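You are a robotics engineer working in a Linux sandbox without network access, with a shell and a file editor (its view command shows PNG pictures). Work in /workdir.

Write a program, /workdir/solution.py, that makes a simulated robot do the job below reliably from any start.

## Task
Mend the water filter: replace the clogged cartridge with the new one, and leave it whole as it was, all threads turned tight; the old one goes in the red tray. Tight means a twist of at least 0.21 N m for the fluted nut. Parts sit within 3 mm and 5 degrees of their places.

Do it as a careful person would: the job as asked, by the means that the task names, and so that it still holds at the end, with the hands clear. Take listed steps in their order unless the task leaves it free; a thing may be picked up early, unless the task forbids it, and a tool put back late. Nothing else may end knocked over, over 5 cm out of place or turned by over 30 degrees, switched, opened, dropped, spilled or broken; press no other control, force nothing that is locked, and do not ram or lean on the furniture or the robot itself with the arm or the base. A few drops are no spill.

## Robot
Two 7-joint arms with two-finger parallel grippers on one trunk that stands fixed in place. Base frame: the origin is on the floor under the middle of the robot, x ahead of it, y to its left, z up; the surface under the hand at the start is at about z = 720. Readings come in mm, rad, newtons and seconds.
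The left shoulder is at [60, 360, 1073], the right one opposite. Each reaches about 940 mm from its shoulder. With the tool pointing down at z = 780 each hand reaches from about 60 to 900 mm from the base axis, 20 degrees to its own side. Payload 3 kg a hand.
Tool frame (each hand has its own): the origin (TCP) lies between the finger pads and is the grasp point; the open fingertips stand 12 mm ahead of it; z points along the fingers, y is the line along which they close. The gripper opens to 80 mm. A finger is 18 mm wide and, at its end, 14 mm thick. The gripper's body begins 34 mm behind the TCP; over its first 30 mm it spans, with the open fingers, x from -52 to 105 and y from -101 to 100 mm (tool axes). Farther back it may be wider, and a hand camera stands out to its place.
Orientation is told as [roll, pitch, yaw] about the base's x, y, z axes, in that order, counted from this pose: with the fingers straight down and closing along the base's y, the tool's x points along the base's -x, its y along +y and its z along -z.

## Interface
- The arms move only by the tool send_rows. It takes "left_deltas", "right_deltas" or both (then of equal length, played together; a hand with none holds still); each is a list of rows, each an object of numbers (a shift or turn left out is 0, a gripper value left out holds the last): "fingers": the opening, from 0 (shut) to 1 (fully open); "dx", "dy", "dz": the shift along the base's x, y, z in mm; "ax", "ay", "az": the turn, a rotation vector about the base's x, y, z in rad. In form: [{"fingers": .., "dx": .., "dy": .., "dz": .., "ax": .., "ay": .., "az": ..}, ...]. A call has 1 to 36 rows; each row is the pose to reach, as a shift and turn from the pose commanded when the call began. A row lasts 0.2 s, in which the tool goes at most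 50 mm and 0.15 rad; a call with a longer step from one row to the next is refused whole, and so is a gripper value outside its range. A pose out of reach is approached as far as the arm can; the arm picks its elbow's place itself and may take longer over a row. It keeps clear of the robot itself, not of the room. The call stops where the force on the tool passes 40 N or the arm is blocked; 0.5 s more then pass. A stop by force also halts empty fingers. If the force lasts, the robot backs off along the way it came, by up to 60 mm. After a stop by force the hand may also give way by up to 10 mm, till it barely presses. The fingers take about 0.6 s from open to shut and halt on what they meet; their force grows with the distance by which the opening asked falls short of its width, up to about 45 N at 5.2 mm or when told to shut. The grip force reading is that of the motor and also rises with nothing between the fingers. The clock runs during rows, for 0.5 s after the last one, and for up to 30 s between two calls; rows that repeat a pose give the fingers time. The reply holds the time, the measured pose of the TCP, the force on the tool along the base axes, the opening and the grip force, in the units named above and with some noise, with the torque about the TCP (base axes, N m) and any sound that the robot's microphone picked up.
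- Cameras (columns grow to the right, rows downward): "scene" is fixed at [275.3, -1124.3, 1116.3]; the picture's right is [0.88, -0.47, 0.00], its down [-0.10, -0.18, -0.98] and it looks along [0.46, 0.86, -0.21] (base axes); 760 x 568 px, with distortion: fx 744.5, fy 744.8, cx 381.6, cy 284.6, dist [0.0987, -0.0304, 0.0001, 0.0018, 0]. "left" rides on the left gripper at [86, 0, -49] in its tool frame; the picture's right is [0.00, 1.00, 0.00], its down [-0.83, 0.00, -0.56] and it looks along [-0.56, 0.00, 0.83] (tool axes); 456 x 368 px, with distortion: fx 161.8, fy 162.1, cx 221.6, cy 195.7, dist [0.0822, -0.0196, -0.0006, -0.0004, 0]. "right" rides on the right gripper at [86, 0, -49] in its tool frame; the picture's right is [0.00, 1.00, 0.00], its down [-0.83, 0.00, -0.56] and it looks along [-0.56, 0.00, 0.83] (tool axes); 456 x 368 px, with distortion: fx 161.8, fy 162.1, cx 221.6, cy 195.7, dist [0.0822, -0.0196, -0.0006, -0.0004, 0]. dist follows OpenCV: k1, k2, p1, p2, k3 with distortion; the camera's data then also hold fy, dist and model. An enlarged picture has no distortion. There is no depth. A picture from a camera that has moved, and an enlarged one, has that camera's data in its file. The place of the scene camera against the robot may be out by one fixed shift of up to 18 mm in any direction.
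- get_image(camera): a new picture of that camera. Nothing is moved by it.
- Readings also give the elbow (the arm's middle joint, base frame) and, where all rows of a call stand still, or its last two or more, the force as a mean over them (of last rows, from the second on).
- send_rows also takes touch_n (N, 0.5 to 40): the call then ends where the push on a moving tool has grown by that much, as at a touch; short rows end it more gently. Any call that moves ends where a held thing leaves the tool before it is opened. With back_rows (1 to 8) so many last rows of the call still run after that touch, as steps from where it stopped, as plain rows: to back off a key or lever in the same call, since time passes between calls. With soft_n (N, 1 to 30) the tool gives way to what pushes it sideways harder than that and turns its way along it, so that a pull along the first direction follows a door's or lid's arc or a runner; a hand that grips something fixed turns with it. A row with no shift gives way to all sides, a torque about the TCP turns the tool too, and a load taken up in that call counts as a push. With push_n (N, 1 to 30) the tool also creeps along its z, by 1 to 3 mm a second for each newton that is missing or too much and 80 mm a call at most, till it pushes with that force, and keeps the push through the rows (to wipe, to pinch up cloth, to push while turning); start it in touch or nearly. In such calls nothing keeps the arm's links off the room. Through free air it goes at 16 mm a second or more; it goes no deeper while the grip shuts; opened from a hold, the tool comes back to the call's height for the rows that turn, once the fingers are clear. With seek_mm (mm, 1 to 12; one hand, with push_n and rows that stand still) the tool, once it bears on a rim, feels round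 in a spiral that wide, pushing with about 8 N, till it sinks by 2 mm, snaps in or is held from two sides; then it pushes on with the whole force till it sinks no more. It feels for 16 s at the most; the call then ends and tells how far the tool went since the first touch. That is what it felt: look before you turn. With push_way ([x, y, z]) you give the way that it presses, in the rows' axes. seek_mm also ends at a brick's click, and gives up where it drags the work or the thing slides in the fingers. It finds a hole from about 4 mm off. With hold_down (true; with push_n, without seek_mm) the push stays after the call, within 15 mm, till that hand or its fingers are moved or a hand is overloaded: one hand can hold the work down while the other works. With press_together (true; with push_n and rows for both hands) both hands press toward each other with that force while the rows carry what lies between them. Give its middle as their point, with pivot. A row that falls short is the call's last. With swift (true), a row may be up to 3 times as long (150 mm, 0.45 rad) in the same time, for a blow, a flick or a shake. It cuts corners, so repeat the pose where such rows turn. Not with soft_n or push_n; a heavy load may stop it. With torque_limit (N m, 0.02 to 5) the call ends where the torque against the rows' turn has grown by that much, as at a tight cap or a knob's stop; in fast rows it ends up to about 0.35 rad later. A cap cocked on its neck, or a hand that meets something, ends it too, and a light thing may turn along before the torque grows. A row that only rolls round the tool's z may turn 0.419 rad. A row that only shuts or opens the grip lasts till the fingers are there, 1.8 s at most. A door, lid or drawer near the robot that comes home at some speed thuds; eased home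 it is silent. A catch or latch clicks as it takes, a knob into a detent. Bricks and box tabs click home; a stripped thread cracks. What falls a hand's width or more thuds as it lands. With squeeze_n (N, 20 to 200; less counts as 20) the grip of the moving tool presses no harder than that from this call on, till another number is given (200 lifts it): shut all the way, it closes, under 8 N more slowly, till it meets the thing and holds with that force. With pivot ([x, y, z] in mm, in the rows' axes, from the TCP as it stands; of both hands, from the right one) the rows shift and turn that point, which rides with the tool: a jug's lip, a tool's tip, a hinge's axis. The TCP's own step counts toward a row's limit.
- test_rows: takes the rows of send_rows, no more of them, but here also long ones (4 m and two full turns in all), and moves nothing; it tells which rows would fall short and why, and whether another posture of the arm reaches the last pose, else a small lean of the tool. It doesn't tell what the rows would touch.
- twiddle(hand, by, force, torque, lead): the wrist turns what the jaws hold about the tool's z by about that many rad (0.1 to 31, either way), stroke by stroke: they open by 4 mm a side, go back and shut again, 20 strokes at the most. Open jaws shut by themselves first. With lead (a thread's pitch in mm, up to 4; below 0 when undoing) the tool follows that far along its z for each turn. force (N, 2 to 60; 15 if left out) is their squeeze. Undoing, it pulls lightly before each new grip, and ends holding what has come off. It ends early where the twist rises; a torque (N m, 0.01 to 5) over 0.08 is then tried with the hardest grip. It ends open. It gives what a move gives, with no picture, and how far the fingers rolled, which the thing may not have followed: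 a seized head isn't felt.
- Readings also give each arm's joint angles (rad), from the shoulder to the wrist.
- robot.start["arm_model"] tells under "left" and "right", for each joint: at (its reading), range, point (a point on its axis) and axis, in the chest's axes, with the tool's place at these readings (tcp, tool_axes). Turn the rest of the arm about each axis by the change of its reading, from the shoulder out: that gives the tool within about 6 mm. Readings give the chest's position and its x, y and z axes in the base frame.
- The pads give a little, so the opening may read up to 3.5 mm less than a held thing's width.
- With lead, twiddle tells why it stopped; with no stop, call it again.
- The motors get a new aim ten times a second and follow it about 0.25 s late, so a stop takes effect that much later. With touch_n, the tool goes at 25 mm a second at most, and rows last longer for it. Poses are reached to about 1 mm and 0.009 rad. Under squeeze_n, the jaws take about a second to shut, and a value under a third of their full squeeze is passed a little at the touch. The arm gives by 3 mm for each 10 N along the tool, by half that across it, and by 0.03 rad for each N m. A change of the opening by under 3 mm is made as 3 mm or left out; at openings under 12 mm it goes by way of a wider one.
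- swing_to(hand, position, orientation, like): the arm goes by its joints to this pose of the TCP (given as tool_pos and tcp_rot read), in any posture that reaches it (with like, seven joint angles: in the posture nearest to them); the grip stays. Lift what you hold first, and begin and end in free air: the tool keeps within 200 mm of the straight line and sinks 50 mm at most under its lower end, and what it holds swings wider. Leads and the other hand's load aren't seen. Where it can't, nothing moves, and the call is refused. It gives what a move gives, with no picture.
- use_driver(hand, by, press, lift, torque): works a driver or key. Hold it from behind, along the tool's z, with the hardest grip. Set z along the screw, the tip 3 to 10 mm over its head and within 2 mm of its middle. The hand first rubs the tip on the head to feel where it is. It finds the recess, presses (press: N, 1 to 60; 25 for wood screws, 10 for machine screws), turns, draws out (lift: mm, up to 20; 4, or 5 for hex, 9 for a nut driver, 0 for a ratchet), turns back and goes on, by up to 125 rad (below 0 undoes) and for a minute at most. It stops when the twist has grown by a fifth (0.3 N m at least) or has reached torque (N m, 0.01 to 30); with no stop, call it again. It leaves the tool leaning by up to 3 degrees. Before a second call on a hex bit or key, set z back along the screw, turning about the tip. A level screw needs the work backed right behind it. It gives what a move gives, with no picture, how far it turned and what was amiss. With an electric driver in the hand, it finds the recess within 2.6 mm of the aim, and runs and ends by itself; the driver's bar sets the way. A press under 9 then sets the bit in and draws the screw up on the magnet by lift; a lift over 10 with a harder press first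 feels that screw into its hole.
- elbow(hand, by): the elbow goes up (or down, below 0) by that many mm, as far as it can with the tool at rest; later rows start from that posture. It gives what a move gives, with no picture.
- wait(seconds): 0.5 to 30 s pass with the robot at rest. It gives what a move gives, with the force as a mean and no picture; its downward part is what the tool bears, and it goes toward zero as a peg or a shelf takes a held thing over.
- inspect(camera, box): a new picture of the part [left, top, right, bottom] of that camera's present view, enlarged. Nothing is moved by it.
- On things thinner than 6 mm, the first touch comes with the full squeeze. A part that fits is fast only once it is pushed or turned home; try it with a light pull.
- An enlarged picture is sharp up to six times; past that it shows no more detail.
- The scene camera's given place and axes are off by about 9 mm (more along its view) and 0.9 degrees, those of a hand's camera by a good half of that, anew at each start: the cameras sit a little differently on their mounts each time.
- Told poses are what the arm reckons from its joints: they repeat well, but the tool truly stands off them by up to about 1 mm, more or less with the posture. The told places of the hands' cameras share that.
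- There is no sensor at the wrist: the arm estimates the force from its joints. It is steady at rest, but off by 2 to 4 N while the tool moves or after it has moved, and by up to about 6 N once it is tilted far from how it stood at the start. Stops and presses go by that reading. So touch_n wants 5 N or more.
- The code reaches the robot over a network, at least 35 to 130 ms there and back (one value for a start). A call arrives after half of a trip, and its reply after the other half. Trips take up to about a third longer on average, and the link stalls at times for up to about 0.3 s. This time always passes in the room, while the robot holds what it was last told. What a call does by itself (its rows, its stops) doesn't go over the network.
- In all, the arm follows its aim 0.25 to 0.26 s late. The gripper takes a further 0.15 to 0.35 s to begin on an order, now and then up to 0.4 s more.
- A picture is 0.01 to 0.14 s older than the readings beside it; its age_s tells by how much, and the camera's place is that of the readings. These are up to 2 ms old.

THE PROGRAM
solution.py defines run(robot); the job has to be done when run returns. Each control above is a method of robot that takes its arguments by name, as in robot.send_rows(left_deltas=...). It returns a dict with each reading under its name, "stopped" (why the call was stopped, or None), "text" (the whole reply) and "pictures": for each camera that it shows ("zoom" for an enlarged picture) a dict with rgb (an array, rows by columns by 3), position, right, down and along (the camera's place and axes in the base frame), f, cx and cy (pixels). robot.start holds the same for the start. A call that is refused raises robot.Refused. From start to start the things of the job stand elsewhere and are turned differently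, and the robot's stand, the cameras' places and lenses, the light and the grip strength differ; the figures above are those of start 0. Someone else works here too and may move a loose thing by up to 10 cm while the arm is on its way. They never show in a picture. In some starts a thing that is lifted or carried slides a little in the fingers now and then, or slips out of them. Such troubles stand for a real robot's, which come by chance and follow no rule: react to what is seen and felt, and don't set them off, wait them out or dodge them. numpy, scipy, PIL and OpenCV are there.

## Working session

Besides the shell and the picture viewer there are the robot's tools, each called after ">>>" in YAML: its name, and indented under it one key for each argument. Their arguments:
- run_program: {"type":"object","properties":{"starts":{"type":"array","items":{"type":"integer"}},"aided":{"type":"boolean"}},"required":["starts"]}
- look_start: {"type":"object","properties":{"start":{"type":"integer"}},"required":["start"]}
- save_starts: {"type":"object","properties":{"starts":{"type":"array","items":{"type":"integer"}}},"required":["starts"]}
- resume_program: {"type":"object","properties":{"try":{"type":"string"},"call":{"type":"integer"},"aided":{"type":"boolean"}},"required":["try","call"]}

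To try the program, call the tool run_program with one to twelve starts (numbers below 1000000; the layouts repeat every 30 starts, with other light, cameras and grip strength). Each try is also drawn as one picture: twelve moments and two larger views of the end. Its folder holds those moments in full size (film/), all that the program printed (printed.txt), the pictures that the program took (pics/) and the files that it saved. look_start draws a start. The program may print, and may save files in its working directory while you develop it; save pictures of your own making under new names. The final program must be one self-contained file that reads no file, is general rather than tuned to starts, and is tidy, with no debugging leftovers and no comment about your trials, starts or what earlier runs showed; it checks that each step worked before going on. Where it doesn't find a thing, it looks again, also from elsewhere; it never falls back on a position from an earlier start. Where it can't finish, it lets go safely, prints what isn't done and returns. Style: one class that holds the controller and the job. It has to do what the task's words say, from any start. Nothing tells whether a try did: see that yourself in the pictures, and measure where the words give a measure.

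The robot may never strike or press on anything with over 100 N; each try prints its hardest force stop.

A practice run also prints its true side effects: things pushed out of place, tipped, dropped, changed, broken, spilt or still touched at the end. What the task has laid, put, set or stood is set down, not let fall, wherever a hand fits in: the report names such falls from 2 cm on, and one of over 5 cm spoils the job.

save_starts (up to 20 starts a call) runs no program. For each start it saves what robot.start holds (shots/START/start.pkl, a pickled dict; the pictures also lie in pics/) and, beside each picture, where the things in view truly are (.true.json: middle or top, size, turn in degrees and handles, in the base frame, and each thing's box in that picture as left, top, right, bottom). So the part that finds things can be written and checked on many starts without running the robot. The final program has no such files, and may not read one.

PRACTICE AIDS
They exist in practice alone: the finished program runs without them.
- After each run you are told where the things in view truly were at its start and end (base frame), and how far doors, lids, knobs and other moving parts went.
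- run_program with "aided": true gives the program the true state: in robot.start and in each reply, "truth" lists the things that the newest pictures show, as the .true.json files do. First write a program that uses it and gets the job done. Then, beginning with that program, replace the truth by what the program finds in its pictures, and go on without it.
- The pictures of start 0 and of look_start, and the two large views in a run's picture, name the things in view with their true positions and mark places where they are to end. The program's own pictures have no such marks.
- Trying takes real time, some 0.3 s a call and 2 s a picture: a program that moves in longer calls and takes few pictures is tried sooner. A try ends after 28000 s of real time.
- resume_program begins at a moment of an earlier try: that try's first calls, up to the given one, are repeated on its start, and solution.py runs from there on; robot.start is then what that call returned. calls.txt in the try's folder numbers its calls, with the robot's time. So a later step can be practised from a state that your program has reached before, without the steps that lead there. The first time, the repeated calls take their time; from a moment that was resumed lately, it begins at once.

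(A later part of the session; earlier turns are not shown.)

```bash
cd /workdir && cmp solution.py dev/solution_030.py && echo same && wc -l solution.py && python -m py_compile solution.py && echo compiled && grep -nE "open\(|truth|imwrite|pickle|np\.load|\.save\(|DEBUG|debug|start [0-9]|trial" solution.py; grep -nE "^class |^def |^import |^from " solution.py; grep -n "print(" solution.py
```

```text
same
1532 solution.py
compiled
192:    trials = []
201:        trials.append((support.max(), start + grid[support.argmax()], swing @ axis))
202:    if not trials:
204:    _, found, way = max(trials, key=lambda t: t[0])
3:import contextlib
4:import itertools
5:from types import SimpleNamespace
7:import cv2
8:import numpy as np
9:from scipy.ndimage import gaussian_filter1d, gaussian_gradient_magnitude
10:from scipy.spatial.transform import Rotation
42:def unit(v):
46:def level(heading):
50:def turn(vector):
54:def stack(names):
58:def project(pic, points):
63:def sample(image, pixels, blend=cv2.INTER_LINEAR):
70:def hand_boxes(gap):
79:def hidden_by_hand(pic, points):
91:def outline(pic, shape, foot, axis):
130:def edge_offsets(pic, points, normals, reach):
151:def edge_terms(pic, shape, foot, axis, reach):
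164:def robust_step(jacobian, offsets, clarity, width, drift, sigma):
174:def edge_support(pic, points, normals):
183:def fit_shape(pic, shape, foot, axis, shift, lean=0.0, hinge=None, pivot=None):
215:def best_fit(fits):
219:def fit_load(pic, shape, foot, axis):
230:def aim(pic, error):
236:def make_picture(raw, tcp, tool, boxes, error, tint):
255:def solve_mount(pics, shape, foot):
280:def soft_step(x):
284:def log_colours(pic):
288:def table_tint(pic):
294:def colour_maps(pic):
316:def in_view(pic, points):
322:def colour_at(pic, colour, points):
326:def colour_share(pic, colour, points):
332:def colours_agree(pic, name, fit):
345:def disc_score(pic, feet):
353:def at_height(pic, pixel, z):
358:def patches(pic, name, balls):
383:def resting_axes(name):
392:def depth_below(name, axis):
398:def fit_patch(pic, name, pixel, floor):
411:def fit_propped(pic, name, pixel):
431:def table_grid(centre, half, step):
436:def find_tray(pic):
450:def spout_points(foot, heading):
454:def spout_score(pic, foot, heading):
521:def attitude(heading, pitch, spin):
527:def from_shoulder(hand, point):
531:def bearing(hand, point):
536:def beside(hand, point, offset):
542:def tool_at(hand, tcp, angles):
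547:def wound(hand, spin):
553:def arm_posture(hand, tcp, pitch):
565:def hand_bulk(opening):
569:def hand_hang(angles, opening):
574:def arm_room(hand, tcp, angles, opening, balls):
585:def size_of(name):
589:def balls_along(points, radius):
593:def part_balls(name, foot, axis):
599:def foot_offset(name, axis):
604:def grip_point(name, axis, pitch, hold=None):
620:def fits_in_hand(name, axis, angles, hold):
626:def swing_up(name, axis):
631:def opening_for(name, width):
635:def ways_to_take(hand, name, axis, on_rod):
656:def comfort(margin):
661:def best_of(moves):
665:class FilterRepair:
1531:def run(robot):
1527:            print(f"Stopped: {setback}. Not done: {', '.join(undone) or 'the last check'}.")
```

```bash
cd /workdir && sed -n 1,420p solution.py
```

```text
"""Swaps the cartridge of a water filter. Lengths are in mm and angles in rad, unless stated otherwise."""

import contextlib
import itertools
from types import SimpleNamespace

import cv2
import numpy as np
from scipy.ndimage import gaussian_filter1d, gaussian_gradient_magnitude
from scipy.spatial.transform import Rotation

UP = np.array([0.0, 0.0, 1.0])
TABLE = 720.0

# Each part is a pile of rings about its axis: radius, bottom, top and kind. A "line" is a circle on a face.
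SHAPES = {
    "base": [(65.5, 3, 19.4, "solid"), (35.9, 28.2, 35.9, "solid"), (30.8, 36, 36, "line"),
             (4, 28, 162.8, "solid"), (3, 164, 164, "line")],
    "old": [(22.3, 0, 7.35, "solid"), (22, 7.35, 77.65, "solid"), (22.3, 77.65, 85, "solid"),
            (7, 0, 0, "line"), (7, 85, 85, "line")],
    "cap": [(19, 0, 9, "solid"), (12, 9, 14, "solid"), (5.1, 0, 0, "line"), (5.1, 14, 14, "line")],
    "housing": [(29, 0, 100, "clear"), (25.5, 0, 100, "clear"), (29, 100, 108, "solid"), (17, 108, 124, "solid"),
                (5, 124, 124, "line")],
    "nut": [(9.1, 0, 6, "solid"), (14.8, 6.4, 15.4, "fluted"), (13.76, 6, 6, "line"), (13.76, 17, 17, "line"),
            (5.2, 0, 0, "line"), (5.2, 17, 17, "line"), (4.3, 16.3, 16.3, "line")],
}
SHAPES["new"] = SHAPES["old"]
EDGE_TRUST = {"fluted": 0.03, "clear": 0.4}
CARTRIDGES = ("old", "new")
SEATS = {"base": 0, "old": 28, "new": 28, "cap": 113, "housing": 28, "nut": 152}
SPOUT = np.array([(54, 30), (64, 48), (75, 58), (85, 70), (85, 84), (85, 98), (85, 110), (90, 121),
                  (100, 125), (110, 125), (120, 125), (130, 124)], float)
INLET_ANGLE = np.radians(100)
WORK_CENTRE, WORK_HALF = (730, -50), (310, 650)
# The colours that give a part away, the area (mm^2) that they cover, and their place along its axis.
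MARKS = {"nut": (["black"], 800, 10), "cap": (["black"], 1200, 6), "housing": (["blue"], 2300, 111),
         "old": (["brown", "blue"], 3000, 45), "new": (["pale", "blue"], 3300, 45)}
# The slopes (degrees) at which a long part is sought when it may lean on something.
PROPPED_SLOPES = {"housing": (-30, -15, 0, 15, 30, 68), "old": (0, 14, 28, 45, 62, 78), "new": (0, 14, 28, 45, 62, 78)}


def unit(v):
    return v / np.maximum(np.linalg.norm(v, axis=-1, keepdims=True), 1e-9)


def level(heading):
    return np.stack([np.cos(heading), np.sin(heading), 0 * heading], -1)


def turn(vector):
    return Rotation.from_rotvec(vector).as_matrix()


def stack(names):
    return [(r, lo + SEATS[n], hi + SEATS[n], c) for n in names for r, lo, hi, c in SHAPES[n]]


def project(pic, points):
    local = (points - pic.eye) @ pic.axes.T
    return pic.centre + pic.f * local[..., :2] / np.maximum(local[..., 2:], 1.0)


def sample(image, pixels, blend=cv2.INTER_LINEAR):
    flat = pixels.reshape(-1, 2).astype(np.float32)
    grid = np.resize(flat, (len(flat) // 1024 + 1, 1024, 2))
    values = cv2.remap(image, grid, None, blend, borderMode=cv2.BORDER_REPLICATE)
    return values.reshape((-1,) + image.shape[2:])[:len(flat)].reshape(pixels.shape[:-1] + image.shape[2:])


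def hand_boxes(gap):
    """Opposite corners of the pads, the fingers and the palm in the tool frame."""
    boxes = [((-22, -100, -50), (22, 100, -33))]
    for side in (-1, 1):
        for (x0, y0, z0), (x1, y1, z1) in (((-10, -1, -10), (10, 15, 13)), ((-12, 5, -34), (12, 28, -10))):
            boxes.append(((x0, side * (y0 + gap / 2), z0), (x1, side * (y1 + gap / 2), z1)))
    return [np.array(box, float) for box in boxes]


def hidden_by_hand(pic, points):
    start = (points - pic.tcp) @ pic.tool
    ray = (pic.eye - pic.tcp) @ pic.tool - start
    ray[np.abs(ray) < 1e-6] = 1e-6
    hidden = np.zeros(len(points), bool)
    for low, high in pic.boxes:
        a, b = (low - start) / ray, (high - start) / ray
        enter, leave = np.minimum(a, b).max(1), np.maximum(a, b).min(1)
        hidden |= (enter < leave) & (leave > 0)
    return hidden


def outline(pic, shape, foot, axis):
    """Points on the edges of a shape that the camera sees, the edges' normals, and how exact each edge is."""
    sight = pic.eye - foot
    eye_z = sight @ axis
    near = unit(sight - eye_z * axis + 1e-6)
    eye = np.array([sight @ near, 0, eye_z])
    points, tangents, trust = [], [], []
    for r, lo, hi, kind in shape:
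        angle = np.linspace(0, 2 * np.pi, int(14 * r ** 0.6), endpoint=False)
        for z in {lo, hi}:
            points.append(np.c_[r * np.cos(angle), r * np.sin(angle), z + 0 * angle])
            tangents.append(np.c_[-np.sin(angle), np.cos(angle), 0 * angle])
        if hi > lo and eye[0] > r:
            z = np.linspace(lo + 1, hi - 1, int((hi - lo) ** 0.8))
            for side in (-1, 1):
                x = r * r / eye[0]
                points.append(np.c_[x + 0 * z, side * np.sqrt(r * r - x * x) + 0 * z, z])
                tangents.append(np.tile(UP, (len(z), 1)))
        trust += [EDGE_TRUST.get(kind, 1.0)] * (sum(map(len, points)) - len(trust))
    points, tangents = np.vstack(points), np.vstack(tangents)
    ray = eye - points
    ray[np.abs(ray[:, 2]) < 1e-6, 2] = 1e-6
    seen = np.ones(len(points), bool)
    closest = -(points[:, :2] * ray[:, :2]).sum(1) / (ray[:, :2] ** 2).sum(1)
    for r, lo, hi, kind in shape:
        if kind not in ("line", "clear"):
            a, b = (lo + 0.02 - points[:, 2]) / ray[:, 2], (hi - 0.02 - points[:, 2]) / ray[:, 2]
            enter, leave = np.maximum(np.minimum(a, b), 0), np.minimum(np.maximum(a, b), 1)
            nearest = points[:, :2] + np.clip(closest, enter, leave)[:, None] * ray[:, :2]
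            seen &= (enter >= leave) | (np.linalg.norm(nearest, axis=1) > r - 0.05)
    basis = np.array([near, np.cross(axis, near), axis])
    points, tangents = foot + points @ basis, tangents @ basis
    pixels = project(pic, points)
    seen &= ((pixels > 4) & (pixels < pic.size - 5)).all(1) & ~hidden_by_hand(pic, points)
    points, tangents = points[seen], tangents[seen]
    along = unit(project(pic, points + 0.1 * tangents) - pixels[seen])
    return points, np.c_[-along[:, 1], along[:, 0]], np.array(trust)[seen]


def edge_offsets(pic, points, normals, reach):
    """How far (mm) along each normal the nearest clear edge lies, and how clear it is (0 to 1)."""
    scale = pic.f / ((points - pic.eye) @ pic.axes[2])
    span = max(reach * np.median(scale), 2.0)
    steps = np.arange(-np.ceil(span) - 3, np.ceil(span) + 3.1, 0.5)
    along = np.c_[normals[:, 1], -normals[:, 0]]
    pixels = (project(pic, points)[:, None, None] + normals[:, None, None] * steps[:, None, None]
              + along[:, None, None] * np.arange(-2, 3)[:, None])
    profile = sample(pic.tone, pixels).mean(2)
    profile /= profile.mean(1, keepdims=True)
    slope = 2 * np.linalg.norm(gaussian_filter1d(profile, 2.0, axis=1, order=1), axis=2)
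    peak = np.zeros_like(slope, bool)
    peak[:, 1:-1] = (slope[:, 1:-1] >= slope[:, :-2]) & (slope[:, 1:-1] > slope[:, 2:])
    clarity = slope ** 2 / (slope ** 2 + pic.grain ** 2)
    merit = peak * (np.abs(steps) <= span) * clarity * slope ** 0.3 * np.exp(-(steps / span) ** 2)
    rows, best = np.arange(len(points)), np.clip(merit.argmax(1), 1, len(steps) - 2)
    a, b, c = (slope[rows, best + k] for k in (-1, 0, 1))
    offset = steps[best] + 0.25 * np.clip((a - c) / np.minimum(a - 2 * b + c, -1e-9), -1, 1)
    return offset / scale, clarity[rows, best] * (merit[rows, best] > 0)


def edge_terms(pic, shape, foot, axis, reach):
    """Edge points, the direction in space that each one measures, its misfit (mm) and weight, and a score."""
    points, normals, trust = outline(pic, shape, foot, axis)
    if not len(points):
        return points, points, trust, trust, 0.0
    offsets, clarity = edge_offsets(pic, points, normals, reach)
    local = (points - pic.eye) @ pic.axes.T
    senses = np.c_[normals, -(normals * local[:, :2]).sum(1) / local[:, 2]] @ pic.axes
    score = (clarity * (np.abs(offsets) < 0.4)) @ trust / max(trust.sum(), 100)
    score *= min(edge_support(pic, points, normals) / 0.3, 1)
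    return points, senses, offsets, clarity * trust, score


def robust_step(jacobian, offsets, clarity, width, drift, sigma):
    """Least-squares step that shuns outliers; drift is how far the unknowns are from their prior."""
    step = np.zeros(len(sigma))
    for _ in range(5):
        weight = clarity / (1 + ((offsets - jacobian @ step) / width) ** 2) ** 2 / 0.6 ** 2
        normal = jacobian.T @ (jacobian * weight[:, None]) + np.diag(sigma ** -2.0)
        step = np.linalg.solve(normal, jacobian.T @ (weight * offsets) - drift / sigma ** 2)
    return step


def edge_support(pic, points, normals):
    """Mean edge strength under each set of points."""
    pixels = project(pic, points)
    xx, xy, yy = np.moveaxis(sample(pic.edges, pixels, cv2.INTER_NEAREST), -1, 0)
    nx, ny = normals.T
    across = nx * nx * xx + 2 * nx * ny * xy + ny * ny * yy
    return (np.maximum(4 * across - 3 * (xx + yy), 0) / (xx + yy + pic.grain ** 2)).mean(-1)


def fit_shape(pic, shape, foot, axis, shift, lean=0.0, hinge=None, pivot=None):
    """Pose of a shape in a close picture. It is sought within shift (x, y, z in mm) of foot,
    and within lean (rad) of axis, turned about the hinge through pivot."""
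    shift = np.array(shift, float)
    pivot = foot if pivot is None else pivot
    hinge = np.array([0.0, 1.0, 0.0]) if hinge is None else hinge
    stride = max(1.0, (np.prod(2 * shift + 1) * (1 + lean / 0.012) / 12000) ** (1 / 3))
    grid = np.array(list(itertools.product(*(np.arange(-(s // stride), s // stride + 1) * stride
                                             for s in shift))))
    trials = []
    for angle in np.linspace(-lean, lean, 1 + 2 * int(lean / 0.02)):
        swing = turn(hinge * angle)
        start = pivot + swing @ (foot - pivot)
        points, normals, _ = outline(pic, shape, start, swing @ axis)
        if len(points) < 30:
            continue
        skip = slice(None, None, len(points) // 250 + 1)
        support = edge_support(pic, points[skip] + grid[:, None], normals[skip])
        trials.append((support.max(), start + grid[support.argmax()], swing @ axis))
    if not trials:
        return SimpleNamespace(foot=foot, axis=axis, score=0.0)
    _, found, way = max(trials, key=lambda t: t[0])
    sigma = np.r_[np.maximum(shift, 0.2), np.full(3, max(lean, 1e-5))]
    for reach in (1.5 * stride, 1.2, 0.8, 0.6, 0.6):
        points, senses, offsets, clarity, score = edge_terms(pic, shape, found, way, reach)
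        jacobian = np.c_[senses, np.cross(points - found, senses)]
        step = robust_step(jacobian, offsets, clarity, reach / 2,
                           np.r_[found - foot, np.cross(axis, way)], sigma)
        found, way = found + step[:3], turn(step[3:]) @ way
    return SimpleNamespace(foot=found, axis=way, score=score)


def best_fit(fits):
    return max(fits, key=lambda fit: fit.score, default=SimpleNamespace(score=0.0))


def fit_load(pic, shape, foot, axis):
    """Pose of a held part. It may have slid or swung between the fingers, if that fits clearly better."""
    hinge = pic.tool[:, 1]
    stayed = fit_shape(pic, shape, foot, axis, (3, 3, 4), 0.06, hinge, pic.tcp)
    swings = [turn(angle * hinge) for angle in np.linspace(-0.36, 0.36, 7)]
    moved = best_fit(fit_shape(pic, shape, pic.tcp + swing @ (foot - pic.tcp), swing @ axis, (6, 6, 12), 0.06,
                               hinge, pic.tcp) for swing in swings)
    moved = best_fit([moved, fit_shape(pic, shape, moved.foot, moved.axis, (3, 3, 3), 0.06, hinge, pic.tcp)])
    return moved if moved.score > stayed.score + 0.04 else stayed


def aim(pic, error):
    """Places a picture's camera, given the error of its mount (shift and turn in its own axes)."""
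    pic.eye = pic.told_eye + error[:3] @ pic.told_axes
    pic.axes = turn(error[3:]).T @ pic.told_axes


def make_picture(raw, tcp, tool, boxes, error, tint):
    tone = raw["rgb"].astype(np.float32) + 20
    soft = cv2.GaussianBlur(np.log(tone), (0, 0), 1.3)
    gx, gy = (cv2.Sobel(soft, cv2.CV_32F, *order, scale=1 / 8) for order in ((1, 0), (0, 1)))
    edges = np.dstack([(gx * gx).sum(2), (gx * gy).sum(2), (gy * gy).sum(2)])
    pic = SimpleNamespace(
        rgb=raw["rgb"], tone=tone, edges=cv2.GaussianBlur(edges, (0, 0), 1.0), grain=0.02,
        f=raw["f"], centre=np.array([raw["cx"], raw["cy"]]), size=np.array(tone.shape[1::-1]),
        told_eye=np.array(raw["position"], float),
        told_axes=np.array([raw["right"], raw["down"], raw["along"]], float),
        tcp=tcp, tool=tool, boxes=boxes, tint=tint)
    aim(pic, error)
    pic.clear = np.full(tone.shape[:2], 255, np.uint8)
    for low, high in boxes:
        corners = tcp + np.array(list(itertools.product(*zip(low, high)))) @ tool.T
        cv2.fillConvexPoly(pic.clear, cv2.convexHull(np.round(project(pic, corners)).astype(np.int32)), 0)
    return pic


def solve_mount(pics, shape, foot):
    """Error of a hand camera's mount, from several views of one upright shape."""
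    sigma = np.array([5, 5, 5, 0.01, 0.01, 0.01, 20, 20, 1.0])
    state = np.zeros(9)
    fits = [fit_shape(pic, shape, foot, UP, (25, 25, 12)) for pic in pics]
    terms = [edge_terms(pic, shape, fit.foot, UP, 0.6) for pic, fit in zip(pics, fits)]
    for round_ in range(8):
        rows, misses, weights, scores = [], [], [], []
        for pic, fit, seen in zip(pics, fits, terms):
            if round_ == 0:
                points, senses, offsets, clarity, score = seen
                offsets, width = offsets + senses @ (fit.foot - foot), 3.0
            else:
                width = max(0.3, 1.2 - 0.2 * round_)
                points, senses, offsets, clarity, score = edge_terms(pic, shape, foot + state[6:], UP, 2 * width)
            rows.append(np.c_[-senses @ pic.axes.T, -np.cross(points - pic.eye, senses) @ pic.axes.T, senses])
            misses.append(offsets)
            weights.append(clarity)
            scores.append(score)
        state += robust_step(np.vstack(rows), np.hstack(misses), np.hstack(weights), width, state, sigma)
        for pic in pics:
            aim(pic, state[:6])
    return state[:6], foot + state[6:], scores


def soft_step(x):
    return 0.5 + 0.5 * np.tanh(x)


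def log_colours(pic):
    return np.log(cv2.GaussianBlur(pic.rgb.astype(np.float32), (0, 0), 0.6) + 8)


def table_tint(pic):
    """The table's colour as this camera sees it, from a picture that shows the middle of the table."""
    points = table_grid(WORK_CENTRE, (140, 380), 6).reshape(-1, 3)
    return np.median(sample(log_colours(pic), project(pic, points[in_view(pic, points)])), axis=0)


def colour_maps(pic):
    """How well each pixel fits each colour, judged against the table's blue."""
    if not hasattr(pic, "colours"):
        colours = log_colours(pic) - pic.tint
        table = np.abs(colours[..., 0] - colours[..., 2]) < 0.15
        if table.sum() > 500:
            colours -= np.median(colours[table], axis=0)
        red, light, blue = np.moveaxis(colours, 2, 0)
        warmth = red - blue
        is_red = soft_step((red - light - 1.0) / 0.1)
        grey = soft_step((warmth - 0.28) / 0.08) * soft_step((1.05 - warmth) / 0.12)
        pic.colours = {
            "table": soft_step((0.2 - np.abs(warmth)) / 0.04) * soft_step((light + 0.8) / 0.1),
            "pale": grey * soft_step((light + 0.35) / 0.15),
            "black": (soft_step((warmth - 0.15) / 0.1) * soft_step((-0.45 - light) / 0.12)
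                      * soft_step((0.53 - red + light) / 0.06)),
            "blue": soft_step((-0.15 - warmth) / 0.08),
            "brown": soft_step((warmth - 0.7) / 0.12) * (1 - is_red) * soft_step((0.3 - light) / 0.1),
            "red": is_red}
    return pic.colours


def in_view(pic, points):
    pixels = project(pic, points)
    inside = ((pixels >= 0) & (pixels < pic.size - 1)).all(-1) & ((points - pic.eye) @ pic.axes[2] > 1)
    return inside & (sample(pic.clear, pixels, cv2.INTER_NEAREST) > 0)


def colour_at(pic, colour, points):
    return sample(colour_maps(pic)[colour], project(pic, points))


def colour_share(pic, colour, points):
    """The share of the points in view, in each row of points, that have the colour."""
    seen = in_view(pic, points)
    return (colour_at(pic, colour, points) * seen).sum(-1) / np.maximum(seen.sum(-1), points.shape[-2] / 2)


def colours_agree(pic, name, fit):
    """Whether the near side of a fitted shape has the part's colour. Of the cartridges, the brown one is clogged."""
    r, lo, hi, _ = max((ring for ring in SHAPES[name] if ring[3] != "clear"),
                       key=lambda ring: ring[0] ** 2 * (ring[2] - ring[1]))
    sight = pic.eye - fit.foot
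    near = unit(sight - (sight @ fit.axis) * fit.axis)
    points = np.array([fit.foot + z * fit.axis + 0.8 * r * turn(angle * fit.axis) @ near
                       for z in np.linspace(lo, hi, 7)[1:-1] for angle in np.linspace(-0.8, 0.8, 5)])
    if name in CARTRIDGES:
        return (colour_share(pic, "brown", points) > 0.25) == (name == "old")
    return colour_share(pic, MARKS[name][0][0], points) > 0.1


def disc_score(pic, feet):
    """For each place, how well the picture shows the near side of the filter's pale disc there."""
    toward = np.arctan2(*(pic.eye - feet).T[1::-1])
    rim = level(toward[:, None] + np.radians(np.arange(-120, 121, 20)))
    return (colour_share(pic, "pale", feet[:, None] + 53 * rim + 23 * UP)
            * colour_share(pic, "table", feet[:, None] + 80 * rim + 5 * UP))


def at_height(pic, pixel, z):
    ray = np.r_[(pixel - pic.centre) / pic.f, 1] @ pic.axes
    return pic.eye + ray * (z - pic.eye[2]) / min(ray[2], -0.05)


def patches(pic, name, balls):
    """Likelihood and middle of each patch that may be the part, lying or standing; the balls hide known things."""
    colours, area, station = MARKS[name]
    maps, known = colour_maps(pic), np.zeros_like(pic.clear)
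    sphere = unit(np.array([v for v in itertools.product((-1, 0, 1), repeat=3) if any(v)], float))
    for *middle, radius in balls[(balls[:, :3] - pic.eye) @ pic.axes[2] > 60]:
        cv2.fillConvexPoly(known, cv2.convexHull(project(pic, middle + (radius + 3) * sphere).astype(np.int32)), 1)
    mask = (sum(maps[colour] for colour in colours) > 0.5) & (pic.clear > 0) & (known == 0)
    mask = cv2.morphologyEx(mask.astype(np.uint8), cv2.MORPH_CLOSE, np.ones((3, 3)))
    count, labels, stats, middles = cv2.connectedComponentsWithStats(
        cv2.morphologyEx(mask, cv2.MORPH_OPEN, np.ones((3, 3))))
    ground = np.maximum(np.maximum(maps["table"], maps["red"]), 0.7 * known)
    found = []
    for k, height in itertools.product(range(1, count), (25, station) if name == "housing" else (25,)):
        point = at_height(pic, middles[k], TABLE + height)
        scale = (point - pic.eye) @ pic.axes[2] / pic.f
        size = stats[k, cv2.CC_STAT_AREA] * scale ** 2 * (unit(point - pic.eye) @ pic.axes[2])
        if 0.15 < size / area < 4:
            distance = scale * cv2.distanceTransform((labels != k).astype(np.uint8), cv2.DIST_L2, 3)
            around = ground[(distance > 6) & (distance < 24)].mean()
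            if around > 0.4:
                found.append((around * np.exp(-np.log(size / area) ** 2 / 1.5), point))
    return sorted(found, key=lambda patch: -patch[0])


def resting_axes(name):
    """The ways a part can come to rest: its axis, and how far round the vertical that may be off."""
    axes = [(UP, 0.0)] + ([(-UP, 0.0)] if name in ("cap", "nut") else [])
    for slope in (0, np.pi / 4) if name == "nut" else (0,):
        for heading in np.radians(np.arange(-75, 90 if name in CARTRIDGES else 270, 30)):
            axes.append((np.cos(slope) * level(heading) + np.sin(slope) * UP, 0.27))
    return axes


def depth_below(name, axis):
    """How far a part's lowest point lies under its foot."""
    across = np.hypot(*axis[:2])
    return max(r * across - z * axis[2] for r, lo, hi, _ in SHAPES[name] for z in (lo, hi))


def fit_patch(pic, name, pixel, floor):
    """The resting pose of a part that fits best where its patch of colour lies."""
    station, fits = MARKS[name][2], []
    for axis, spread in resting_axes(name):
        anchor = at_height(pic, pixel, floor + depth_below(name, axis) + station * axis[2])
        fit = fit_shape(pic, SHAPES[name], anchor - station * axis, axis, (13, 13, 3), spread, UP, anchor)
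        fit.axis = np.r_[np.hypot(*axis[:2]) * unit(fit.axis[:2]), axis[2]]
        off_floor, on_edge = abs(fit.foot[2] - depth_below(name, axis) - floor), 0.1 < axis[2] < 0.9
        fit.score -= 0.08 * max(off_floor - 2, 0) + 0.1 * on_edge
        fits.append(fit)
    return best_fit(fits)


def fit_propped(pic, name, pixel):
    """The pose of a long part that may be partly hidden or lean on something, sought by the rims of its blue ends."""
    station, shape, guesses = MARKS[name][2], [ring for ring in SHAPES[name] if ring[3] != "clear"], []
    rims = gaussian_gradient_magnitude(colour_maps(pic)["blue"], 2 * pic.f / (pic.eye[2] - TABLE))
    shifts = (table_grid((0, 0), (44, 44), 4) - TABLE * UP).reshape(-1, 3)
    for slope, heading, floor in itertools.product(np.radians(PROPPED_SLOPES[name]), np.radians(np.arange(0, 360, 20)),
                                                   (TABLE, TABLE + SEATS["old"])):
        axis = np.cos(slope) * level(heading) + np.sin(slope) * UP
        anchor = at_height(pic, pixel, floor + depth_below(name, axis) + station * axis[2])
        edges = outline(pic, shape, anchor - station * axis, axis)[0][::3]
```

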